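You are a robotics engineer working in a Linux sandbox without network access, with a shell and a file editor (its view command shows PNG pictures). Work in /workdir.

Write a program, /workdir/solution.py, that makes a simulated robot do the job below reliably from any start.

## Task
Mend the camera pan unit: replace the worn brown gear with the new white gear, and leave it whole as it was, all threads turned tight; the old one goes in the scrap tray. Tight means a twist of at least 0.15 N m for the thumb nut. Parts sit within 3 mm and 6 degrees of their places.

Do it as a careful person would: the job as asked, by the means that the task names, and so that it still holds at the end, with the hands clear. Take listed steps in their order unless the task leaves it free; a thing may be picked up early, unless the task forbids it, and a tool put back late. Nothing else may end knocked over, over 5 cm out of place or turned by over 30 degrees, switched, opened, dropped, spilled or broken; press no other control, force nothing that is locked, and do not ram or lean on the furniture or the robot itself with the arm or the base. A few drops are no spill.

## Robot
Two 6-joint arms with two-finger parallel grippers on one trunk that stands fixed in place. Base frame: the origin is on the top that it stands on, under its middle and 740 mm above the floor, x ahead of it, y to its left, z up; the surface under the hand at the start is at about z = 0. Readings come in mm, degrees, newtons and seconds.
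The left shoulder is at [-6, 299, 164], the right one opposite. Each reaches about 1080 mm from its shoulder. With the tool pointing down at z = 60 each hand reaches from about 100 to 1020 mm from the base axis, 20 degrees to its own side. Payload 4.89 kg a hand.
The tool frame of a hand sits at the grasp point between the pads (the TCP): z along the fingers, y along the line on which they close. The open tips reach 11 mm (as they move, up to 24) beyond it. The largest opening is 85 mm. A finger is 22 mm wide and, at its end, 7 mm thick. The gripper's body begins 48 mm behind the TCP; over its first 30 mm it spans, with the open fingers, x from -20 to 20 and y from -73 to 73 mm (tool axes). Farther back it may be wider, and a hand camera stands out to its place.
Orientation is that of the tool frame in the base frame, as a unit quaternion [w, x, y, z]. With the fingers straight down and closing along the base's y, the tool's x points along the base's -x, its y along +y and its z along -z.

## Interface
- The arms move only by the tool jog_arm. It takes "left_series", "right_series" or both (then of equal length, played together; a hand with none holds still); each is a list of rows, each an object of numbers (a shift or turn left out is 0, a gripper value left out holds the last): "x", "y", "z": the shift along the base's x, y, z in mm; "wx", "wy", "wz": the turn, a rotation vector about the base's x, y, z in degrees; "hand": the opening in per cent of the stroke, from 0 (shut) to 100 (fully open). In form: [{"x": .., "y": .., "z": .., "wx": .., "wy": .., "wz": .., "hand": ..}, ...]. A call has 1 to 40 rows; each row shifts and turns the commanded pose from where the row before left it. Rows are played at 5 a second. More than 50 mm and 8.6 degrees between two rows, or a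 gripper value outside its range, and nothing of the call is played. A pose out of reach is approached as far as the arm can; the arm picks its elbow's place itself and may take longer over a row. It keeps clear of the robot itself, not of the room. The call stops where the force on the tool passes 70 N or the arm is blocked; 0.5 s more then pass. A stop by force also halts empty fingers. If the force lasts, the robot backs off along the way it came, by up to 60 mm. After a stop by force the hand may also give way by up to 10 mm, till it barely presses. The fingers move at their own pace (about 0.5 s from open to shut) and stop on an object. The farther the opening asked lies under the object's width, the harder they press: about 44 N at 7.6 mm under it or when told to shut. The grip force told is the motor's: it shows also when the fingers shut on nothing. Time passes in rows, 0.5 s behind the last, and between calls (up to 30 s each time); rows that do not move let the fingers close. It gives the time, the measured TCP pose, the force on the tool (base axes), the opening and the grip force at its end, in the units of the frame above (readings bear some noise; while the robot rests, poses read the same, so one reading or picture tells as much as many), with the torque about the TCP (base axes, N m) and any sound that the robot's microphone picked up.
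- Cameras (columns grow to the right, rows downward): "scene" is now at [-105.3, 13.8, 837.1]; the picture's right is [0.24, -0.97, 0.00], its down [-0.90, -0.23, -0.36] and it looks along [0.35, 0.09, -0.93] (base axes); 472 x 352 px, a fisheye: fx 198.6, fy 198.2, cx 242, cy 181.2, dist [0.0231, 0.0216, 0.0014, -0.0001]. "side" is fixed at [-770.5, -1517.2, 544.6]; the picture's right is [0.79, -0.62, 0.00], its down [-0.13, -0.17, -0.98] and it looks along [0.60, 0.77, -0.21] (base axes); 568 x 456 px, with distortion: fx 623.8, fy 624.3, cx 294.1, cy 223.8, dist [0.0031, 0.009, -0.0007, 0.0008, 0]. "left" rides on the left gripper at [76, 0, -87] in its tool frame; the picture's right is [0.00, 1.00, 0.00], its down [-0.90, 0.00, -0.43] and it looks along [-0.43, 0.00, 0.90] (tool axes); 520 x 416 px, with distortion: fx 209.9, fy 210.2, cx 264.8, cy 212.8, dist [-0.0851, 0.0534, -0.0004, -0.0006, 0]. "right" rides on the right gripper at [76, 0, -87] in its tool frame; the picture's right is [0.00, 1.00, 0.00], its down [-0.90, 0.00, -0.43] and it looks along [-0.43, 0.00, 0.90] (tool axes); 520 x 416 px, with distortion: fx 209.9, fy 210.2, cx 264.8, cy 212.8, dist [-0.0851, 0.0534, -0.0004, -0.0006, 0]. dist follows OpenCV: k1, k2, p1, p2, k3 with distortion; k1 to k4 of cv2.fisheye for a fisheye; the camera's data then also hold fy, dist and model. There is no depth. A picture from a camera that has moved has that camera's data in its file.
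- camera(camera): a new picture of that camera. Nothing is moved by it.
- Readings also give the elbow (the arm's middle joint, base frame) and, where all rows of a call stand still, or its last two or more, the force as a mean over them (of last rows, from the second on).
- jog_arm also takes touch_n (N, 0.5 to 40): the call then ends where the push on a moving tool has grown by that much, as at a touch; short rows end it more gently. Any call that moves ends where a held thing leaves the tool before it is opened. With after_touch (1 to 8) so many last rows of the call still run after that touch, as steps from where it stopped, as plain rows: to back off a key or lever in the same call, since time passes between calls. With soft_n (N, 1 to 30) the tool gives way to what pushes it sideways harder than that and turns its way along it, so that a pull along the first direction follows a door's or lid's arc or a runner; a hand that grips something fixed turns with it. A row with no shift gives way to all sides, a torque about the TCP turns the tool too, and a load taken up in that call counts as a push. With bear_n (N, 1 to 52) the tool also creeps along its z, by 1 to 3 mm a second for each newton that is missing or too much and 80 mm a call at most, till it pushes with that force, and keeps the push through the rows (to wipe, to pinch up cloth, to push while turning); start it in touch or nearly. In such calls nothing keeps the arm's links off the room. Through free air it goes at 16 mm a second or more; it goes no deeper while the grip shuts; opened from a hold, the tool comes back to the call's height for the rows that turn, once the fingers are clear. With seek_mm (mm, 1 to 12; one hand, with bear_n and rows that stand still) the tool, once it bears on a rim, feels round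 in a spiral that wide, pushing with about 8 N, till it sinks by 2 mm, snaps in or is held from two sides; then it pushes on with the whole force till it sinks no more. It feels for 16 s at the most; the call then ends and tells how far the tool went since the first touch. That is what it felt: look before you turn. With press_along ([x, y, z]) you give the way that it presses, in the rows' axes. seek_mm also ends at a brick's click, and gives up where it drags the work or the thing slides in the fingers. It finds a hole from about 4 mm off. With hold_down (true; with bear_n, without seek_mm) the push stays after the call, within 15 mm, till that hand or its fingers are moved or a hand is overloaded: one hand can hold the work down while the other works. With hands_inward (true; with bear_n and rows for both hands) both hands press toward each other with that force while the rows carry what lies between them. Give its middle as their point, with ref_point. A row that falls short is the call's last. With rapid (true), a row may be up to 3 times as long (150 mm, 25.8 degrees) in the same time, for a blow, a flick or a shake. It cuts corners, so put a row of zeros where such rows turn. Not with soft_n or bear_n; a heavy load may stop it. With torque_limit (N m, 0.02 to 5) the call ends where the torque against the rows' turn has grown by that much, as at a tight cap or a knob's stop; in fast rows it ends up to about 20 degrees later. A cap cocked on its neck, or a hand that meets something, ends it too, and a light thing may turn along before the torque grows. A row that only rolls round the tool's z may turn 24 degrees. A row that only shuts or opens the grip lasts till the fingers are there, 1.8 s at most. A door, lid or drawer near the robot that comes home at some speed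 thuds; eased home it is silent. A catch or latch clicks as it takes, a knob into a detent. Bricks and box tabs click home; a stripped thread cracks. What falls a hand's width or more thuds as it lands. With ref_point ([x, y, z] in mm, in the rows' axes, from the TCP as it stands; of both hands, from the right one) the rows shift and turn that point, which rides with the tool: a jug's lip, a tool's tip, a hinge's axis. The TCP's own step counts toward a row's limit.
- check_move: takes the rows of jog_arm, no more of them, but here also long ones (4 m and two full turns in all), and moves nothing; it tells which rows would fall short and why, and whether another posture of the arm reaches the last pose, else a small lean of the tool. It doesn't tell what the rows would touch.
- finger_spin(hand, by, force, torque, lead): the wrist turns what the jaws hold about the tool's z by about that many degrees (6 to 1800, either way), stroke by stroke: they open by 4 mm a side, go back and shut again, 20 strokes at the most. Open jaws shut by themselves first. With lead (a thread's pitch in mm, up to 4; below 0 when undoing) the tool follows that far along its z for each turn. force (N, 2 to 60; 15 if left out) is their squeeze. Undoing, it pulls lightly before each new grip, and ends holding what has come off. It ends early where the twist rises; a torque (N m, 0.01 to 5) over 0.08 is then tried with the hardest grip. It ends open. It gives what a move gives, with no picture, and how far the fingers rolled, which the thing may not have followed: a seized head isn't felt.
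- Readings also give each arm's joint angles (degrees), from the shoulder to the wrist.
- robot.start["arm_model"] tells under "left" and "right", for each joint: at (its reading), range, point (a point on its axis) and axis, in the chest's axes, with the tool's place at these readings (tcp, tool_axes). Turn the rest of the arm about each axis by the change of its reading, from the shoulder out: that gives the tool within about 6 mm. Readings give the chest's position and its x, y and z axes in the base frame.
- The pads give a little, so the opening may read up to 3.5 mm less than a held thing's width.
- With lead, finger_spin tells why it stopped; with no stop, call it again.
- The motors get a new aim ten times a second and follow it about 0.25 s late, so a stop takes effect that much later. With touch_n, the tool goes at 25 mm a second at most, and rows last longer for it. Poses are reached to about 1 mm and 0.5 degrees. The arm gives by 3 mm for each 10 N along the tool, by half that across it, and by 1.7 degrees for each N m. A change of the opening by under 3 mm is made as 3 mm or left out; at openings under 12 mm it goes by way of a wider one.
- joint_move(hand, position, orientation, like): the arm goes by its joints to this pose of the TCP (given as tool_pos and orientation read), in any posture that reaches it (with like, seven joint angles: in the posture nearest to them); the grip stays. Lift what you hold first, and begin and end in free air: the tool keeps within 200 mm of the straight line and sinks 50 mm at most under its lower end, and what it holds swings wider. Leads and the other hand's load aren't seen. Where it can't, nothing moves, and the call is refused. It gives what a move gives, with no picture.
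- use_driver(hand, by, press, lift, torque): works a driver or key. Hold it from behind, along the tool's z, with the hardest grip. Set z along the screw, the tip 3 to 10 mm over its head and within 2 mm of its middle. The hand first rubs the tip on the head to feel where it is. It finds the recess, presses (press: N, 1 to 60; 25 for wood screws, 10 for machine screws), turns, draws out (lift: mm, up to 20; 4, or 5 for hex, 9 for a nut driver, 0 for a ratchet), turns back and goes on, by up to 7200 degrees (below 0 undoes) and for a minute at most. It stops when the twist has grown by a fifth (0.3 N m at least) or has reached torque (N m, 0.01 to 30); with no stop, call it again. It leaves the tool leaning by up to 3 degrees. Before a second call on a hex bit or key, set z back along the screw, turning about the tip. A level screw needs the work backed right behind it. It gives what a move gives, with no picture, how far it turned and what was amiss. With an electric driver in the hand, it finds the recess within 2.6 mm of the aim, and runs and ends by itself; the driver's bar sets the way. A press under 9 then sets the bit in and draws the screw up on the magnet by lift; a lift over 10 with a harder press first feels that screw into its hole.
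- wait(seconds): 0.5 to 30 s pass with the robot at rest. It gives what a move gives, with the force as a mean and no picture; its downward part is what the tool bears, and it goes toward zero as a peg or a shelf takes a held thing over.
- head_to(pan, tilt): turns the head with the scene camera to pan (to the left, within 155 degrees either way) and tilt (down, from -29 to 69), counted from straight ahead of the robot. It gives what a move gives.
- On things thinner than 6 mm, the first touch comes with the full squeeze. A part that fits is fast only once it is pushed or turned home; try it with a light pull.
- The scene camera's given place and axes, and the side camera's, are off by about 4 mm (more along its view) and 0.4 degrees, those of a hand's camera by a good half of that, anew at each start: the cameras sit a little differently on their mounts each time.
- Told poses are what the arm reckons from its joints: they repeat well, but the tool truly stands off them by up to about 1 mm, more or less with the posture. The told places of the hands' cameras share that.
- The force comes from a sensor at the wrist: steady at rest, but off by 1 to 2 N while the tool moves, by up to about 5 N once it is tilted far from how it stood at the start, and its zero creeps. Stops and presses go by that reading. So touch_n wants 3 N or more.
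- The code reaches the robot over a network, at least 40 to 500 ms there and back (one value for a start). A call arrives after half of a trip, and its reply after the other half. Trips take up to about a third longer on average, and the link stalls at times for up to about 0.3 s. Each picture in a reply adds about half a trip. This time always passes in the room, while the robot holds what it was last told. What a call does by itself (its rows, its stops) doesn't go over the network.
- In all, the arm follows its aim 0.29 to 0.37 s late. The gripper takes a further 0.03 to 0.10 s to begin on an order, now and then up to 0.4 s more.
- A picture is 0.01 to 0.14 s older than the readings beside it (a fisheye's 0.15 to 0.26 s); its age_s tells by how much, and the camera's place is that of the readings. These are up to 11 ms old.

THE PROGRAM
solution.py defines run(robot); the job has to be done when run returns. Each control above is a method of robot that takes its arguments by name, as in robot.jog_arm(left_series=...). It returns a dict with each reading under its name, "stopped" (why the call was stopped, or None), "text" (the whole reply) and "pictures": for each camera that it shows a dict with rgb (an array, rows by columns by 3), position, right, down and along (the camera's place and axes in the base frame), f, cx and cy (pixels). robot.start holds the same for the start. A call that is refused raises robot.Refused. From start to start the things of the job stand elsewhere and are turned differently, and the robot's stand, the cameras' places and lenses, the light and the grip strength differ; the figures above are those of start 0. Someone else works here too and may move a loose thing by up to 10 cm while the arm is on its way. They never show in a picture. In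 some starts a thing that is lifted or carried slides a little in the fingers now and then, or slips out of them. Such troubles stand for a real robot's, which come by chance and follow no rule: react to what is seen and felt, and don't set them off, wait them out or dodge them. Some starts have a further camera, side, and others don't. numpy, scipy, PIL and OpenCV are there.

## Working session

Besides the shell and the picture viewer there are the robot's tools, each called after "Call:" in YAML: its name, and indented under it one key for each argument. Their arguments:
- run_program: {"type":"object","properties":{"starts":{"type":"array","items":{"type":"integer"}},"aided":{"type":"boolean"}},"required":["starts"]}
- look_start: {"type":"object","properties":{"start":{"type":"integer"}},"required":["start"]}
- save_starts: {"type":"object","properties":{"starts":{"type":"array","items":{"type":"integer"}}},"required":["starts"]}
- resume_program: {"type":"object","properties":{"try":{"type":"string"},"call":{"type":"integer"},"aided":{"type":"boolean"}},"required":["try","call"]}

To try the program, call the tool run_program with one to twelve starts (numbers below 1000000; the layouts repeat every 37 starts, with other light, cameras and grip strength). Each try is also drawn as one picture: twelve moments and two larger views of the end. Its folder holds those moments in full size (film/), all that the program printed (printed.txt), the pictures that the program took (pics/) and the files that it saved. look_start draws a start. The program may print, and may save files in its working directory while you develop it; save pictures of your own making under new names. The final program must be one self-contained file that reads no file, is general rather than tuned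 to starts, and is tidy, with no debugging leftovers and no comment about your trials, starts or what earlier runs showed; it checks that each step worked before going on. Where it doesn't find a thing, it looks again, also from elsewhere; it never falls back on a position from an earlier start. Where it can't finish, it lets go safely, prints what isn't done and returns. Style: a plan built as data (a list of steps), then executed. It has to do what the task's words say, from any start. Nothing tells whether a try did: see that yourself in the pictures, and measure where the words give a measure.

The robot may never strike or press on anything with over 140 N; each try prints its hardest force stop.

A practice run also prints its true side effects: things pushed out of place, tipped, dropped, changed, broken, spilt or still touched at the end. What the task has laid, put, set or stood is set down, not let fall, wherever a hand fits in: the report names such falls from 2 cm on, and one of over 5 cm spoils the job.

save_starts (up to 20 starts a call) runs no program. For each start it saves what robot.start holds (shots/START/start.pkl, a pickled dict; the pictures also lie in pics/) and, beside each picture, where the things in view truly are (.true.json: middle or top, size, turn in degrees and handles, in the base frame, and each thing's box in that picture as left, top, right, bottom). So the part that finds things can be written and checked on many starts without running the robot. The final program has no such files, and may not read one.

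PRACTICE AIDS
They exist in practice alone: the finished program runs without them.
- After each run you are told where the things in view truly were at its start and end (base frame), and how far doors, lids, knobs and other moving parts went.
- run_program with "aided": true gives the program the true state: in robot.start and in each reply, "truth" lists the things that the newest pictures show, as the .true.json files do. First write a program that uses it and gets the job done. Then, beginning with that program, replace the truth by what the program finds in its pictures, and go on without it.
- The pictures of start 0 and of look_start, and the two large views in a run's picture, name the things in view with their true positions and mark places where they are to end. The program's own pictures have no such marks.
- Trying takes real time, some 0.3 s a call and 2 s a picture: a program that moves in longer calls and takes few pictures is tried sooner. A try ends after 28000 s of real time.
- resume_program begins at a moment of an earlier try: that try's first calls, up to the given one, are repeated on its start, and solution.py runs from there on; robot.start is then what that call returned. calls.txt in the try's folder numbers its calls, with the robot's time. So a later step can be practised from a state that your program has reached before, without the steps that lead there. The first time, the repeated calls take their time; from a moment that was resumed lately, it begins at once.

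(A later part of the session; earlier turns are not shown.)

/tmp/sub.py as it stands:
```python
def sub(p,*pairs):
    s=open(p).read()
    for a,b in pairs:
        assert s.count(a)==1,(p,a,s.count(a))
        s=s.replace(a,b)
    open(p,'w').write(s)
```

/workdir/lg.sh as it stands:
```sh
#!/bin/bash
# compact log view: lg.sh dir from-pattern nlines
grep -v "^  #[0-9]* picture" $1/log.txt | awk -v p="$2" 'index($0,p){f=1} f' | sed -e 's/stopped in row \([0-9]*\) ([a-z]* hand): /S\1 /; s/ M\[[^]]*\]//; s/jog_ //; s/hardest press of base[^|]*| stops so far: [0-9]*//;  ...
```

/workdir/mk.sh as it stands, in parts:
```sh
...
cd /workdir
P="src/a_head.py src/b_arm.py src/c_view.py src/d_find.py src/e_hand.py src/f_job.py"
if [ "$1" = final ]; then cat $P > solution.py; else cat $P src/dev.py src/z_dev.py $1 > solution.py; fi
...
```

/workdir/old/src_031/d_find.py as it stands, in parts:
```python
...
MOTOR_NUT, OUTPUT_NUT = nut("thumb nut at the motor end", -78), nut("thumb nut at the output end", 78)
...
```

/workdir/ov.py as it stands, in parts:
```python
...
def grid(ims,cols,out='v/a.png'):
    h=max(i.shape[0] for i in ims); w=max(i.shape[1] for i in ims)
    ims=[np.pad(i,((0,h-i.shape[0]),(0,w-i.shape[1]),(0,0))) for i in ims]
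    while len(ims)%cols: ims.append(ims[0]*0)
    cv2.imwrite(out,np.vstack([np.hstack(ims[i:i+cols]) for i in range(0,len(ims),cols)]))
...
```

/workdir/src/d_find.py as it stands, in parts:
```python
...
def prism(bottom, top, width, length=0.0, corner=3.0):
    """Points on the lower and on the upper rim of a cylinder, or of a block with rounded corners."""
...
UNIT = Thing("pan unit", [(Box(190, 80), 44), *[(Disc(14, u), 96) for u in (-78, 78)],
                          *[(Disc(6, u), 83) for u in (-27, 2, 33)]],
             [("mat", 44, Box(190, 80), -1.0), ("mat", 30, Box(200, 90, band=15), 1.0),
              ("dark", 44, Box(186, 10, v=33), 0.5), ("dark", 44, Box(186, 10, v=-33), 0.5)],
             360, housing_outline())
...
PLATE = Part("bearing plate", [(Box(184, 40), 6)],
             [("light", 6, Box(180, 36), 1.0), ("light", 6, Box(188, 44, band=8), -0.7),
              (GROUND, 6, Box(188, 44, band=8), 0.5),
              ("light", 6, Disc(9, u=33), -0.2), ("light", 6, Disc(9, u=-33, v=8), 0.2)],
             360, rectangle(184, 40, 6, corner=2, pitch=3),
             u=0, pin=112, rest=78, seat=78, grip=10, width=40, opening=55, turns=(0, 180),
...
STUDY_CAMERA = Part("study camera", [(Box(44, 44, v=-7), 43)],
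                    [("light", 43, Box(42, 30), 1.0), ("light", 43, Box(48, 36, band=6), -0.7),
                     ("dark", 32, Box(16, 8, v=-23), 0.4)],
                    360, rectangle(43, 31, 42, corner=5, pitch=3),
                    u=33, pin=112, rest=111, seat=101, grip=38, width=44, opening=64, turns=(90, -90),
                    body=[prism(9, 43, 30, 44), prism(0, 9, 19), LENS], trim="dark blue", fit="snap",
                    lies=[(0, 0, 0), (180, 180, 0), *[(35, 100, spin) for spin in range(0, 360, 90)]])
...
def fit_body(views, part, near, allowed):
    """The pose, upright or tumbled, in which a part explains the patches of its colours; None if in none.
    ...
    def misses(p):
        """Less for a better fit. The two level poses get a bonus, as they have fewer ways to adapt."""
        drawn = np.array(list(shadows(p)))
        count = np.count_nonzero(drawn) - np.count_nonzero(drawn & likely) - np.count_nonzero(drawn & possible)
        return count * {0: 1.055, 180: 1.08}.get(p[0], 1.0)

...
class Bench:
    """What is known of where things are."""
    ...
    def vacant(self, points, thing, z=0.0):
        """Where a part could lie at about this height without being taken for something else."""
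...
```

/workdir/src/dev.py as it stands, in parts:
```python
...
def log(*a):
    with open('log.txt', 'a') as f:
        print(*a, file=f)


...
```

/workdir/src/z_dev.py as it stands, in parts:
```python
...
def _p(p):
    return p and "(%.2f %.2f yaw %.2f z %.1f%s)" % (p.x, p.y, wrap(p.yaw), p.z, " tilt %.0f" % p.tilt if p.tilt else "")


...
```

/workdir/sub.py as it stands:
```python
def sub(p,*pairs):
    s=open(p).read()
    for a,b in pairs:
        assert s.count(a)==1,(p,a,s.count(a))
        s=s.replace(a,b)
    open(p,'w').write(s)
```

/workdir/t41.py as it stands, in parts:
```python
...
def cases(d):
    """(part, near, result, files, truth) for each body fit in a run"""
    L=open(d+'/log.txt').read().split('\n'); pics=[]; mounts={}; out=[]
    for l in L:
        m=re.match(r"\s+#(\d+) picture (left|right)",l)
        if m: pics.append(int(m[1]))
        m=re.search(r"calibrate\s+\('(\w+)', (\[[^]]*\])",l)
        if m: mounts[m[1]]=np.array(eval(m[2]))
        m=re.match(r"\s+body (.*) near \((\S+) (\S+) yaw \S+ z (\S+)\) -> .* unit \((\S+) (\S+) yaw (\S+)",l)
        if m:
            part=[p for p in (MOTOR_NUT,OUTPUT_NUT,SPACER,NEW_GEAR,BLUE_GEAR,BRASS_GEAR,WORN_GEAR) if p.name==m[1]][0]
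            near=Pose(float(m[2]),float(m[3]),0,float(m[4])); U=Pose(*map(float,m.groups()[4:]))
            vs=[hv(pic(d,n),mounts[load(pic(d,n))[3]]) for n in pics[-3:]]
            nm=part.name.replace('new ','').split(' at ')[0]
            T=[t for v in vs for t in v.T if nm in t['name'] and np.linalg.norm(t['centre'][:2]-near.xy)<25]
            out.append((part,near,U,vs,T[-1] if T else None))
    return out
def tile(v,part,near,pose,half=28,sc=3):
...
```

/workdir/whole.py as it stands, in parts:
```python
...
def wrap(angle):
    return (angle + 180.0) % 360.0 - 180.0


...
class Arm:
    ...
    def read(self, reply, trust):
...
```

```bash
cd /workdir; cat > dr2.sh <<'E'
#!/bin/bash
for d in "$@"; do echo "--- $d"; python3 - $d <<'P'
import sys,re
L=open(sys.argv[1]+'/log.txt').read().split('\n'); last=None; on=False
for i,l in enumerate(L):
    T=lambda:next((re.sub(r'\s+T [a-z ]*','',x) for x in L[i+1:i+4] if x.startswith('     T')),'')
    if 'DROP' in l or 'RESULT' in l: print(l.split('[')[0],'|',T()); on='DROP' in l
    elif not on: continue
    elif '!!' in l and 'slipped' not in l and l[-40:]!=last: print('    ',l[:150]); last=l[-40:]
    elif 'body' in l[:12]: print('    ',re.sub(r'body .* -> ','body ',l.split(' unit')[0]).strip()[:120])
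    elif '> find' in l and 'unit' not in l: print('    ',re.sub(r'> find [a-z ]*','found ',l.strip()),'| T',T())
    elif '> straddle' in l: print('    ',re.sub(r'> straddle [a-z ]*','hold ',l.strip()))
P
done
E
chmod +x dr2.sh; sed -i 's/" tilt %.0f" % p.tilt if p.tilt/" tilt %.0f spin %.0f" % (p.tilt, p.spin) if p.tilt/' src/z_dev.py; ./dr2.sh runs/043_*
```

```text
--- runs/043_start1
  DROP study camera  | [169.0, 154.0, 22.0] 163.0 0 [0.0, 43.0]
     body (167.32 147.87 yaw 160.80 z 0.0) [167.3, 147.9, 21.5]
     found (167.63 147.72 yaw 162.61 z 0.0) | T [169.0, 154.0, 22.0] 163.0 0 [0.0, 43.0]
     hold (-90.0, 38.0, 0.0, True, 0.0)
  RESULT study camera  | [317.0, 26.0, 22.0] -150.0 0 [0.0, 43.0]
  DROP study camera  | [63.0, 86.0, 19.0] 151.0 45 [-16.0, 53.0]
     body (52.54 71.16 yaw 60.31 z 7.3 tilt 40) [59.4, 83.2, 23.7]
     found (52.54 71.16 yaw 60.31 z 7.3 tilt 40) | T [63.0, 86.0, 19.0] 151.0 45 [-16.0, 53.0]
       !! straddle study camera OutOfReach('the right hand has no room or reach')
     body (53.17 70.14 yaw 62.27 z 8.8 tilt 43) [60.0, 83.2, 24.5]
     found (53.17 70.14 yaw 62.27 z 8.8 tilt 43) | T [63.0, 86.0, 19.0] 151.0 45 [-16.0, 53.0]
     hold (180.0, 25.5, 43.17375140500914, True, 0.0)
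     body (384.36 301.92 yaw -59.92 z 0.0) [384.4, 301.9, 21.5]
     found (384.25 302.02 yaw -60.74 z 0.0) | T [379.0, 299.0, 22.0] -60.0 0 [0.0, 43.0]
     hold (90.0, 38.0, 0.0, True, 0.0)
       !! take study camera Trouble('the fingers did not close on the study camera')
     body (310.04 304.47 yaw -59.16 z 0.0) [310.0, 304.5, 21.5]
     found (310.31 304.67 yaw -61.44 z 0.0) | T [305.0, 302.0, 22.0] -61.0 0 [0.0, 43.0]
     hold (-90.0, 38.0, 0.0, True, 0.0)
  RESULT study camera  | [295.0, 3.0, 22.0] -120.0 0 [0.0, 43.0]
--- runs/043_start12
  DROP study camera  | [162.0, 125.0, 22.0] -111.0 180 [0.0, 43.0]
     body (156.59 127.63 yaw 68.59 z 43.0 tilt 180) [156.6, 127.6, 21.5]
     found (156.59 127.63 yaw 68.59 z 43.0 tilt 180) | T [162.0, 125.0, 22.0] -111.0 180 [0.0, 43.0]
     hold (180.0, 25.5, 68.0, np.True_, 0.0)
     body (163.34 118.27 yaw 148.55 z 21.1 tilt 85) [145.1, 129.4, 23.0]
     found (163.34 118.27 yaw 148.55 z 21.1 tilt 85) | T [150.0, 134.0, 22.0] -150.0 90 [0.0, 44.0]
     hold (180.0, 25.5, 68.0, True, 0.0)
     body (139.85 131.38 yaw 146.92 z 11.5 tilt 51) [125.8, 140.5, 25.0]
     found (139.85 131.38 yaw 146.92 z 11.5 tilt 51) | T [130.0, 146.0, 23.0] 145.0 45 [-8.0, 54.0]
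     hold (180.0, 25.5, 51.326513825252206, True, 0.0)
     body (156.63 114.00 yaw 179.54 z 0.0) [156.6, 114.0, 21.5]
     found (156.43 114.22 yaw 178.24 z 0.0) | T [157.0, 120.0, 22.0] 178.0 0 [0.0, 43.0]
     hold (90.0, 38.0, 0.0, True, 0.0)
  RESULT study camera  | [285.0, -183.0, 22.0] 60.0 0 [0.0, 43.0]
  DROP study camera  | [145.0, 100.0, 22.0] -90.0 180 [0.0, 43.0]
     body (139.04 99.81 yaw 90.65 z 43.0 tilt 180) [139.0, 99.8, 21.5]
     found (139.04 99.81 yaw 90.65 z 43.0 tilt 180) | T [145.0, 100.0, 22.0] -90.0 180 [0.0, 43.0]
     hold (180.0, 25.5, 68.0, np.True_, 0.0)
     body (164.27 119.02 yaw 150.56 z 21.6 tilt 88) [145.6, 129.6, 22.5]
     found (164.27 119.02 yaw 150.56 z 21.6 tilt 88) | T [150.0, 135.0, 22.0] -169.0 90 [0.0, 44.0]
     hold (180.0, 25.5, 68.0, True, 0.0)
     body (138.87 130.65 yaw 144.05 z 11.2 tilt 50) [125.5, 140.4, 24.9]
     found (138.87 130.65 yaw 144.05 z 11.2 tilt 50) | T [130.0, 145.0, 23.0] 144.0 45 [-8.0, 54.0]
     hold (180.0, 25.5, 50.40232151148376, True, 0.0)
     body (157.78 113.19 yaw -179.93 z 0.0) [157.8, 113.2, 21.5]
     found (157.16 112.90 yaw 179.28 z 0.0) | T [157.0, 119.0, 22.0] 179.0 0 [0.0, 43.0]
     hold (90.0, 38.0, 0.0, True, 0.0)
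  RESULT study camera  | [285.0, -183.0, 22.0] 60.0 0 [0.0, 43.0]
--- runs/043_start3
  DROP study camera  | [246.0, -35.0, 22.0] -68.0 90 [0.0, 44.0]
     body (249.94 -32.91 yaw -67.76 z 43.0 tilt 180) [249.9, -32.9, 21.5]
     found (249.94 -32.91 yaw -67.76 z 43.0 tilt 180) | T [246.0, -35.0, 22.0] -68.0 90 [0.0, 44.0]
     hold (0.0, 25.5, 68.0, np.True_, 0.0)
     body (310.10 242.56 yaw 121.88 z 23.1 tilt 92) [298.8, 260.8, 22.5]
     found (310.10 242.56 yaw 121.88 z 23.1 tilt 92) | T [305.0, 264.0, 22.0] -178.0 90 [0.0, 44.0]
     hold (180.0, 25.5, 68.0, True, 0.0)
     body (306.94 256.55 yaw -153.81 z 12.3 tilt 54) [291.4, 248.9, 25.1]
     found (306.94 256.55 yaw -153.81 z 12.3 tilt 54) | T [290.0, 255.0, 23.0] -154.0 45 [-8.0, 54.0]
     hold (180.0, 25.5, 53.51858291446938, True, 0.0)
     body (223.33 -45.74 yaw -119.96 z 0.0) [223.3, -45.7, 21.5]
     found (222.82 -45.89 yaw -120.39 z 0.0) | T [218.0, -43.0, 22.0] -121.0 0 [0.0, 43.0]
     hold (90.0, 38.0, 0.0, True, 0.0)
  RESULT study camera  | [264.0, -75.0, 22.0] 150.0 0 [0.0, 43.0]
  DROP study camera  | [204.0, 22.0, 22.0] 66.0 90 [0.0, 44.0]
     body (182.60 15.14 yaw 0.07 z 21.9 tilt 90) [204.1, 15.2, 22.0]
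     found (182.60 15.14 yaw 0.07 z 21.9 tilt 90) | T [204.0, 22.0, 22.0] 66.0 90 [0.0, 44.0]
     hold (180.0, 25.5, 68.0, True, 0.0)
     body (301.50 267.54 yaw -146.53 z 12.8 tilt 55) [286.8, 257.8, 25.2]
     found (301.50 267.54 yaw -146.53 z 12.8 tilt 55) | T [291.0, 254.0, 23.0] 34.0 45 [-8.0, 54.0]
     hold (180.0, 25.5, 54.84886557042246, True, 0.0)
     body (213.09 -41.25 yaw 60.49 z 0.0) [213.1, -41.3, 21.5]
     found (212.58 -41.71 yaw 61.75 z 0.0) | T [219.0, -44.0, 22.0] 61.0 0 [0.0, 43.0]
     hold (90.0, 38.0, 0.0, True, 0.0)
  RESULT study camera  | [265.0, -75.0, 22.0] 150.0 0 [0.0, 43.0]
--- runs/043_start5
  DROP study camera  | [292.0, 116.0, 22.0] -33.0 180 [0.0, 43.0]
     body (287.16 109.26 yaw 151.30 z 43.0 tilt 180) [287.2, 109.3, 21.5]
     found (287.16 109.26 yaw 151.30 z 43.0 tilt 180) | T [292.0, 116.0, 22.0] -33.0 180 [0.0, 43.0]
     hold (180.0, 25.5, 68.0, np.True_, 0.0)
     body (223.55 90.20 yaw -29.22 z 22.8 tilt 91) [242.3, 79.7, 22.4]
     found (223.55 90.20 yaw -29.22 z 22.8 tilt 91) | T [243.0, 85.0, 22.0] -69.0 90 [0.0, 44.0]
     hold (0.0, 25.5, 0.0, False, 0.0)
     body (223.15 98.04 yaw -60.54 z 21.3 tilt 86) [233.7, 79.4, 22.8]
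     found (223.15 98.04 yaw -60.54 z 21.3 tilt 86) | T [237.0, 85.0, 22.0] -81.0 90 [0.0, 44.0]
     hold (180.0, 25.5, 68.0, True, 0.0)
     body (236.01 85.40 yaw -112.90 z 11.5 tilt 51) [229.5, 70.0, 25.0]
     found (236.01 85.40 yaw -112.90 z 11.5 tilt 51) | T [234.0, 69.0, 23.0] -114.0 90 [-8.0, 54.0]
     hold (0.0, 25.5, 0.0, False, 0.0)
     body (246.22 101.62 yaw -121.51 z 12.2 tilt 53) [237.2, 86.9, 25.1]
     found (246.22 101.62 yaw -121.51 z 12.2 tilt 53) | T [241.0, 85.0, 23.0] -120.0 90 [-8.0, 54.0]
     hold (180.0, 25.5, 53.25071089308497, True, 0.0)
       !! take study camera Trouble('the study camera will not stand on its foot')
     body (234.04 79.93 yaw 62.71 z 0.0) [234.0, 79.9, 21.5]
     found (234.09 79.73 yaw 61.00 z 0.0) | T [238.0, 77.0, 22.0] -119.0 90 [0.0, 44.0]
     hold (90.0, 38.0, 0.0, True, 0.0)
  RESULT study camera  | [242.0, 44.0, 22.0] -30.0 90 [0.0, 44.0]
  DROP study camera  | [271.0, 121.0, 22.0] 155.0 90 [0.0, 44.0]
     body (269.72 114.89 yaw 153.22 z 43.0 tilt 180) [269.7, 114.9, 21.5]
     found (269.72 114.89 yaw 153.22 z 43.0 tilt 180) | T [271.0, 121.0, 22.0] 155.0 90 [0.0, 44.0]
     hold (180.0, 25.5, 68.0, np.True_, 0.0)
     body (218.34 82.29 yaw -26.75 z 22.5 tilt 91) [237.5, 72.6, 22.3]
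     found (218.34 82.29 yaw -26.75 z 22.5 tilt 91) | T [239.0, 78.0, 22.0] 102.0 90 [0.0, 44.0]
     hold (180.0, 25.5, 68.0, True, 0.0)
     body (238.49 87.07 yaw -116.41 z 11.7 tilt 52) [231.0, 72.0, 25.0]
     found (238.49 87.07 yaw -116.41 z 11.7 tilt 52) | T [235.0, 70.0, 23.0] 64.0 45 [-8.0, 54.0]
     hold (0.0, 25.5, 0.0, False, 0.0)
     body (245.07 101.09 yaw -118.52 z 11.9 tilt 52) [236.9, 86.1, 25.0]
     found (245.07 101.09 yaw -118.52 z 11.9 tilt 52) | T [241.0, 84.0, 23.0] 60.0 45 [-8.0, 54.0]
     hold (180.0, 25.5, 52.31898220376952, True, 0.0)
     body (234.21 81.68 yaw 60.86 z 0.0) [234.2, 81.7, 21.5]
     found (234.75 81.21 yaw 60.41 z 0.0) | T [239.0, 79.0, 22.0] 60.0 0 [0.0, 43.0]
     hold (90.0, 38.0, 0.0, True, 0.0)
  RESULT study camera  | [243.0, 44.0, 22.0] 150.0 0 [0.0, 43.0]
--- runs/043_start7
  DROP study camera  | [263.0, 210.0, 19.0] -4.0 45 [-16.0, 53.0]
     body (264.68 227.53 yaw -92.37 z 7.2 tilt 40) [264.1, 213.7, 23.6]
     found (264.68 227.53 yaw -92.37 z 7.2 tilt 40) | T [263.0, 210.0, 19.0] -4.0 45 [-16.0, 53.0]
     hold (180.0, 25.5, 40.14239051876931, True, 0.0)
     body (258.93 168.09 yaw -0.55 z 0.0) [258.9, 168.1, 21.5]
     found (258.72 167.47 yaw 0.26 z 0.0) | T [259.0, 161.0, 22.0] 0.0 0 [0.0, 43.0]
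     hold (90.0, 38.0, 0.0, True, 0.0)
  RESULT study camera  | [197.0, -85.0, 22.0] -30.0 0 [0.0, 43.0]
  DROP study camera  | [228.0, 231.0, 22.0] 5.0 180 [0.0, 43.0]
     body None None
     body (228.70 225.45 yaw -177.62 z 43.0 tilt 180) [228.7, 225.4, 21.5]
     found (228.70 225.45 yaw -177.62 z 43.0 tilt 180) | T [228.0, 231.0, 22.0] 5.0 180 [0.0, 43.0]
     hold (180.0, 25.5, 68.0, np.True_, 0.0)
     body (240.39 142.66 yaw -2.62 z 22.9 tilt 91) [261.9, 141.7, 22.4]
     found (240.39 142.66 yaw -2.62 z 22.9 tilt 91) | T [261.0, 147.0, 22.0] 30.0 90 [0.0, 44.0]
     hold (180.0, 25.5, 68.0, True, 0.0)
     body (257.13 143.62 yaw -87.08 z 12.6 tilt 54) [258.0, 126.2, 25.1]
     found (257.13 143.62 yaw -87.08 z 12.6 tilt 54) | T [264.0, 127.0, 23.0] -88.0 90 [-8.0, 54.0]
     hold (180.0, 25.5, 54.19850440549956, True, 0.0)
     body (253.96 136.75 yaw 91.52 z 0.0) [254.0, 136.8, 21.5]
     found (253.29 136.67 yaw 91.02 z 0.0) | T [259.0, 137.0, 22.0] -89.0 90 [0.0, 44.0]
     hold (90.0, 38.0, 0.0, True, 0.0)
  RESULT study camera  | [246.0, 144.0, 22.0] -60.0 90 [0.0, 44.0]
--- runs/043_start9
  DROP study camera  | [225.0, -20.0, 22.0] 23.0 90 [0.0, 44.0]
     body (232.41 -39.01 yaw 111.82 z 16.0 tilt 91) [224.4, -19.1, 15.5]
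     found (232.41 -39.01 yaw 111.82 z 16.0 tilt 91) | T [225.0, -20.0, 22.0] 23.0 90 [0.0, 44.0]
       !! straddle study camera OutOfReach('the right hand has no room or reach')
     body (232.40 -39.33 yaw 110.37 z 17.3 tilt 93) [224.9, -19.2, 16.1]
     found (232.40 -39.33 yaw 110.37 z 17.3 tilt 93) | T [225.0, -20.0, 22.0] 23.0 90 [0.0, 44.0]
       !! straddle study camera OutOfReach('the left hand has no room or reach')
     body (232.09 -39.00 yaw 111.10 z 16.9 tilt 93) [224.4, -19.0, 15.9]
     found (232.09 -39.00 yaw 111.10 z 16.9 tilt 93) | T [225.0, -20.0, 22.0] 23.0 90 [0.0, 44.0]
       !! straddle study camera OutOfReach('the right hand has no room or reach')
```

```bash
cd /workdir && ./lg.sh runs/043_start1 "find study camera (384" 14 210; python3 - <<'E'
import re
from sub import sub
sub('src/d_find.py',("prism(0, 9, 19)","prism(0, 9, 16)"),
("return count * {0: 1.055, 180: 1.08}.get(p[0], 1.0)","return count * (1.0 if part.trim else {0: 1.055, 180: 1.08}.get(p[0], 1.0))"))
sub('t41.py',("(MOTOR_NUT,OUTPUT_NUT,","(STUDY_CAMERA,PLATE,MOTOR_NUT,OUTPUT_NUT,"))
E
./mk.sh; cat > t57.py <<'E'
from t41 import *
import t56,whole
from multiprocessing import Pool
de=whole.differential_evolution
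def one(a):
    d,i=a
    part,near,U,vs,T=cases(d)[i]
    b=Bench(); b.poses[UNIT]=U; b.seated=set(); F=[]
    whole.differential_evolution=lambda *a,**k:(F.append(de(*a,**k)),F[-1])[1]
    pose=fit_body(vs,part,near,lambda p:b.vacant(p,part,near.z))
    F.sort(key=lambda f:f.fun)
    s='%s %d T %s | '%(d[9:],i,T and (T['yaw'],T['tilt'],T['foot_top_z'][0]))+('' if pose else 'NONE ')+'  '.join('(t%.0f s%.0f y%.0f b%.1f) %.3f'%(f.x[0],f.x[1],wrap(f.x[2]),f.x[6],f.fun/F[0].fun) for f in F[:3])
    kw=dict(half=120,sc=.8) if part is PLATE else dict(half=42,sc=2)
    return s,[t56.tile(v,part,near,pose,**kw) for v in vs]
if __name__=='__main__':
    jobs=[]
    for a in sys.argv[1:]:
        d,*ii=a.split(':'); jobs+=[(d,int(i)) for i in (ii or range(len(cases(d))))]
    ims=[]
    with Pool(2) as p:
        for s,t in p.imap(one,jobs): print(s); ims+=t
    grid(ims,9)
E
python3 t57.py runs/043_start5 runs/043_start7 runs/043_start3:0:1 runs/043_start9:0
```

```text
   > find study camera (384.25 302.02 yaw -60.74 z 0.0)
     T study camera [379.0, 299.0, 22.0] -60.0 0 [0.0, 43.0]
  #214 381s l [460.7, 301.8, 184.8] yaw 0.5 F[-0.2, -0.4, -0.5] w59.6  
  #215 383s l [383.9, 302.1, 184.9] yaw 29.3 F[0.1, -0.2, -0.3] w63.6  
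  #216 391s l [384.7, 302.0, 37.3] yaw 29.2 F[0.1, -0.4, -0.2] w63.6 {'touch_n': 5.0} 
   > straddle study camera (90.0, 38.0, 0.0, True, 0.0)
  #217 392s l [384.7, 301.9, 37.2] yaw 29.2 F[-0.1, -0.6, -0.2] w0.0  
  !! take study camera Trouble('the fingers did not close on the study camera')
== recover 
  #218 393s l [384.7, 301.9, 37.1] yaw 29.2 F[0.2, -0.5, 0.1] w14.0  
  #219 395s l [384.5, 301.9, 184.2] yaw 29.2 F[-0.1, -0.7, -0.6] w14.0  
== take study camera
  #221 397s l [450.4, 339.7, 184.7] yaw 29.2 F[-0.2, -0.7, -0.4] w14.0  
  #222 398s l [450.2, 338.7, 134.6] yaw 29.2 F[0.1, -0.3, 0.2] w14.0  
1659 solution.py
start5 0 T (-33.0, 180, 0.0) | (t89 s270 y60 b-1.0) 1.000  (t90 s270 y58 b-1.0) 0.999  (t180 s0 y153 b-0.6) 0.936
start5 1 T (-69.0, 90, 0.0) | (t92 s180 y-29 b-0.9) 1.000  (t94 s0 y-119 b-0.9) 0.979  (t91 s0 y-120 b-1.0) 0.970
start5 2 T (-81.0, 90, 0.0) | (t88 s180 y-62 b-0.9) 1.000  (t86 s180 y-58 b-0.8) 1.000  (t90 s0 y-149 b-0.8) 0.958
start5 3 T (-114.0, 90, -8.0) | (t53 s180 y-116 b-0.9) 1.000  (t53 s180 y-114 b-0.9) 0.996  (t35 s0 y66 b-1.0) 0.966
start5 4 T (-120.0, 90, -8.0) | (t52 s180 y-119 b-1.0) 1.000  (t54 s180 y-119 b-0.9) 0.995  (t59 s0 y56 b-1.0) 0.938
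start5 5 T (-119.0, 90, 0.0) | (t88 s90 y150 b-0.6) 1.000  (t0 s0 y63 b-0.8) 0.958  (t0 s0 y59 b-0.9) 0.957
start5 6 T (155.0, 90, 0.0) | (t89 s270 y-116 b-1.0) 1.000  (t88 s270 y-115 b-0.8) 0.995  (t180 s0 y153 b-0.3) 0.925
start5 7 T (102.0, 90, 0.0) | (t93 s180 y-27 b-0.9) 1.000  (t92 s0 y-117 b-0.9) 0.947  (t93 s0 y-118 b-0.8) 0.945
start5 8 T (64.0, 45, -8.0) | (t49 s180 y-117 b-1.0) 1.000  (t53 s180 y-118 b-1.0) 0.997  (t35 s0 y64 b-1.0) 0.970
start5 9 T (60.0, 45, -8.0) | (t52 s180 y-120 b-1.0) 1.000  (t52 s180 y-122 b-0.8) 0.999  (t91 s90 y148 b-0.7) 0.945
start5 10 T (60.0, 0, 0.0) | (t90 s90 y151 b-0.6) 1.000  (t0 s0 y61 b-0.9) 0.982  (t0 s0 y62 b-0.8) 0.975
start7 0 T (-4.0, 45, -16.0) | (t39 s90 y-92 b-0.9) 1.000  (t43 s90 y87 b-0.9) 0.984  (t50 s90 y70 b-0.9) 0.897
start7 1 T (0.0, 0, 0.0) | (t93 s90 y91 b-1.0) 1.000  (t0 s0 y0 b-0.8) 0.992  (t0 s0 y0 b-0.8) 0.990
start7 2 T None | (t36 s270 y148 b1.9) 1.000  (t36 s270 y-31 b2.0) 1.000  (t37 s270 y130 b2.0) 0.985
start7 3 T (5.0, 180, 0.0) | (t90 s270 y-84 b-0.9) 1.000  (t180 s0 y-176 b-0.9) 0.874  (t180 s0 y-176 b-0.4) 0.869
start7 4 T (30.0, 90, 0.0) | (t90 s180 y0 b-0.9) 1.000  (t91 s180 y-3 b-1.0) 0.999  (t91 s0 y-91 b-0.9) 0.979
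start7 5 T (-88.0, 90, -8.0) | (t55 s180 y-88 b-0.6) 1.000  (t91 s90 y-180 b-0.8) 0.938  (t92 s90 y-179 b-0.9) 0.938
start7 6 T (-89.0, 90, 0.0) | (t0 s0 y92 b-0.8) 1.000  (t92 s90 y179 b-0.8) 0.990  (t92 s90 y-180 b-0.7) 0.990
start3 0 T (-68.0, 90, 0.0) | (t91 s270 y20 b-1.0) 1.000  (t180 s0 y-67 b-0.8) 0.915  (t89 s270 y10 b-1.0) 0.909
start3 1 T (-178.0, 90, 0.0) | (t92 s0 y123 b-1.0) 1.000  (t90 s0 y122 b-1.0) 0.999  (t90 s180 y-151 b-0.8) 0.970
start9 0 T (23.0, 90, 0.0) | (t92 s270 y111 b-0.7) 1.000  (t93 s270 y120 b-0.9) 0.941  (t87 s270 y-67 b-1.0) 0.855
```

View /workdir/v/a.png

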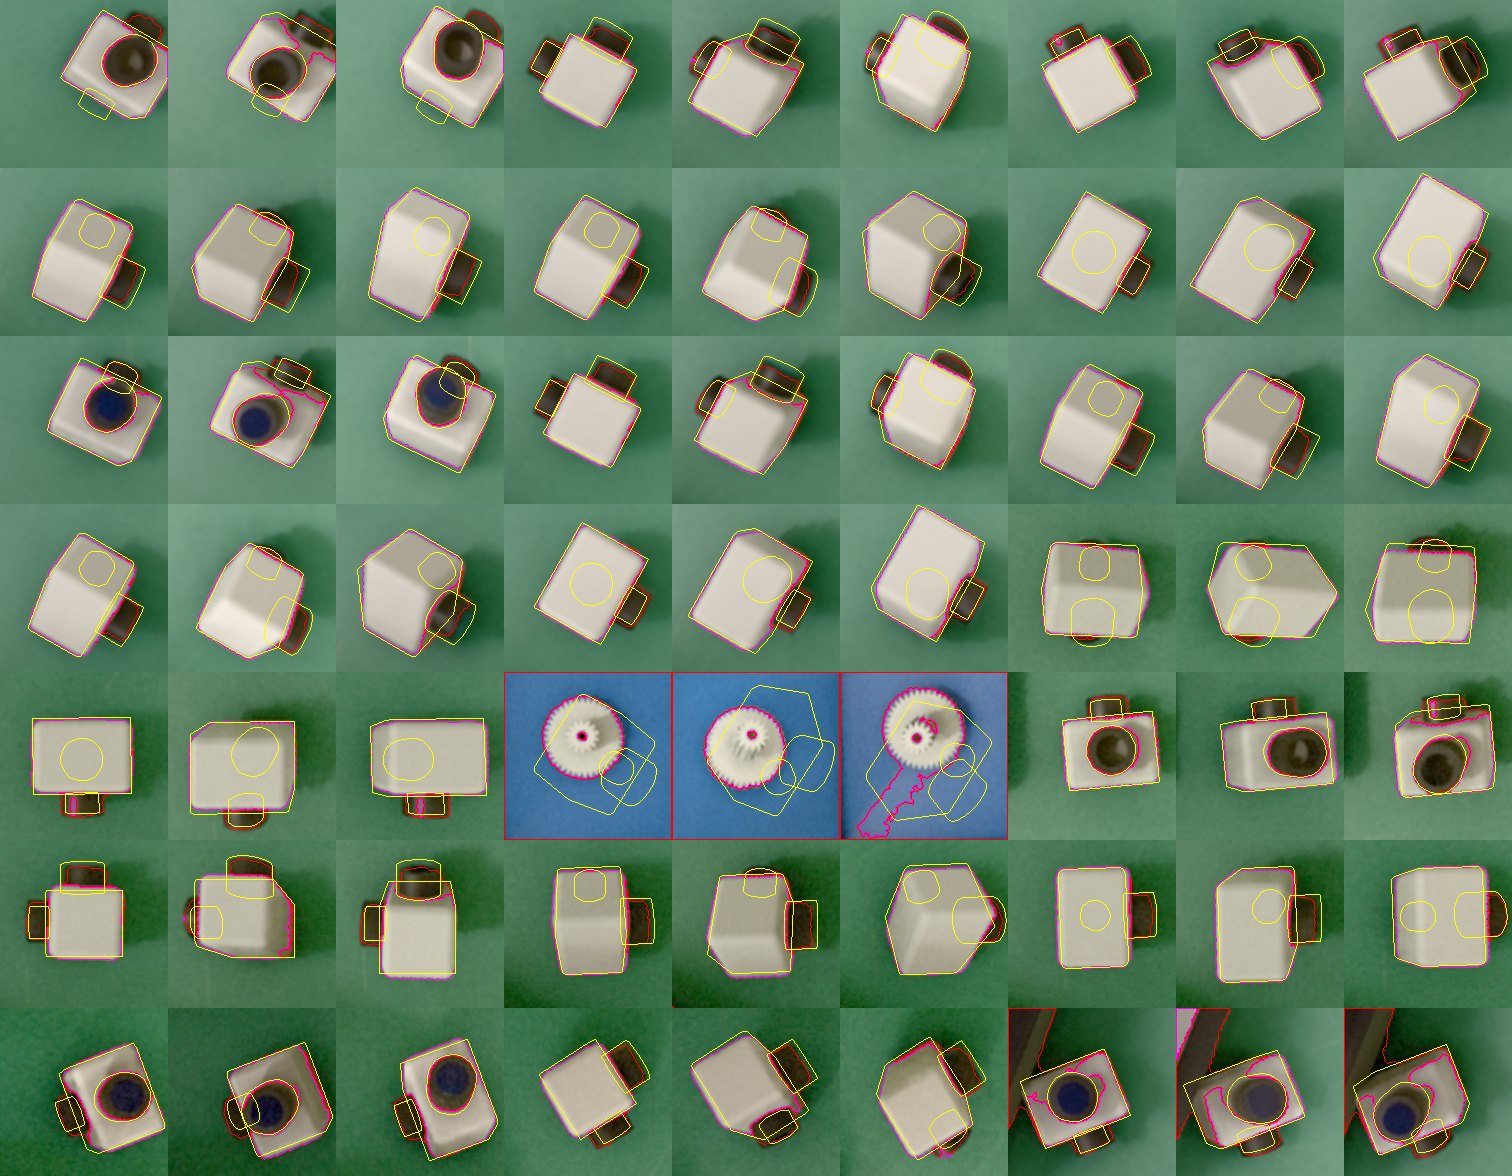

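```bash
cd /workdir && cat > t58.py <<'E'
from t41 import *
import whole
from multiprocessing import Pool
from scipy.optimize import minimize
de=whole.differential_evolution
C=[('runs/043_start5',0,(180,180,0)),('runs/043_start5',5,(90,90,90)),('runs/043_start5',6,(90,90,270)),('runs/043_start5',10,(0,0,0)),
   ('runs/043_start7',1,(0,0,0)),('runs/043_start7',3,(180,180,0)),('runs/043_start7',6,(90,90,90)),('runs/043_start3',0,(90,90,270))]
def geo(g):
    d,z0,sd,ld,lz,c=g
    return [prism(z0,43,d,44,c),prism(0,z0,sd),prism(d/2-44,-d/2,ld)[:,[0,2,1]]+[0,0,lz]]
def one(c):
    d,i,way=c
    part,near,U,vs,T=cases(d)[i]
    body=geo([30,13,20,20,28,3]); part=replace(part,body=body,lies=[way]); F=[]
    whole.differential_evolution=lambda f,*a,**k:(F.append((de(f,*a,**k),f,a[0])),F[-1][0])[1]
    fit_body(vs,part,near,lambda p:True)
    best,f,box=min(F,key=lambda x:x[0].fun)
    def cost(p):
        body[:]=geo(p[7:]); return f(p[:7])
    x=best.x
    b=[(v-w,v+w) for v,w in zip(x,[0,0,3,2,2,2,0])]; b[6]=(0,0)
    r=de(cost,b+[(27,35),(7,16),(14,26),(14,26),(23,32),(1,6)],popsize=12,maxiter=120,polish=False,seed=0)
    return '%s %d %s %d -> %d  geo %s bottom %.1f'%(d[9:],i,way,best.fun,r.fun,r.x[7:].round(1),r.x[5])
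with Pool(2) as p:
    for s in p.imap(one,C): print(s)
E
python3 t58.py
```

```text
start5 0 (180, 180, 0) -2783 -> -3356  geo [31.90 15.80 17.10 15.90 31.20  4.00] bottom 4.3
start5 5 (90, 90, 90) -4050 -> -4214  geo [32.60 11.40 17.10 14.50 27.50  5.20] bottom 3.2
start5 6 (90, 90, 270) -3497 -> -3575  geo [28.30 11.20 19.20 18.50 26.10  3.20] bottom 2.4
start5 10 (0, 0, 0) -4036 -> -4222  geo [31.90 14.80 15.70 17.50 26.80  4.50] bottom 1.0
start7 1 (0, 0, 0) -4165 -> -4369  geo [32.00 15.70 25.70 19.10 26.60  5.60] bottom 1.4
start7 3 (180, 180, 0) -3405 -> -3539  geo [32.40 14.50 19.60 18.90 29.60  5.90] bottom 3.9
start7 6 (90, 90, 90) -4316 -> -4379  geo [31.80 12.50 16.50 25.40 25.70  3.00] bottom 1.8
start3 0 (90, 90, 270) -3624 -> -3680  geo [29.30 11.20 18.20 18.60 28.50  1.40] bottom 1.3
```

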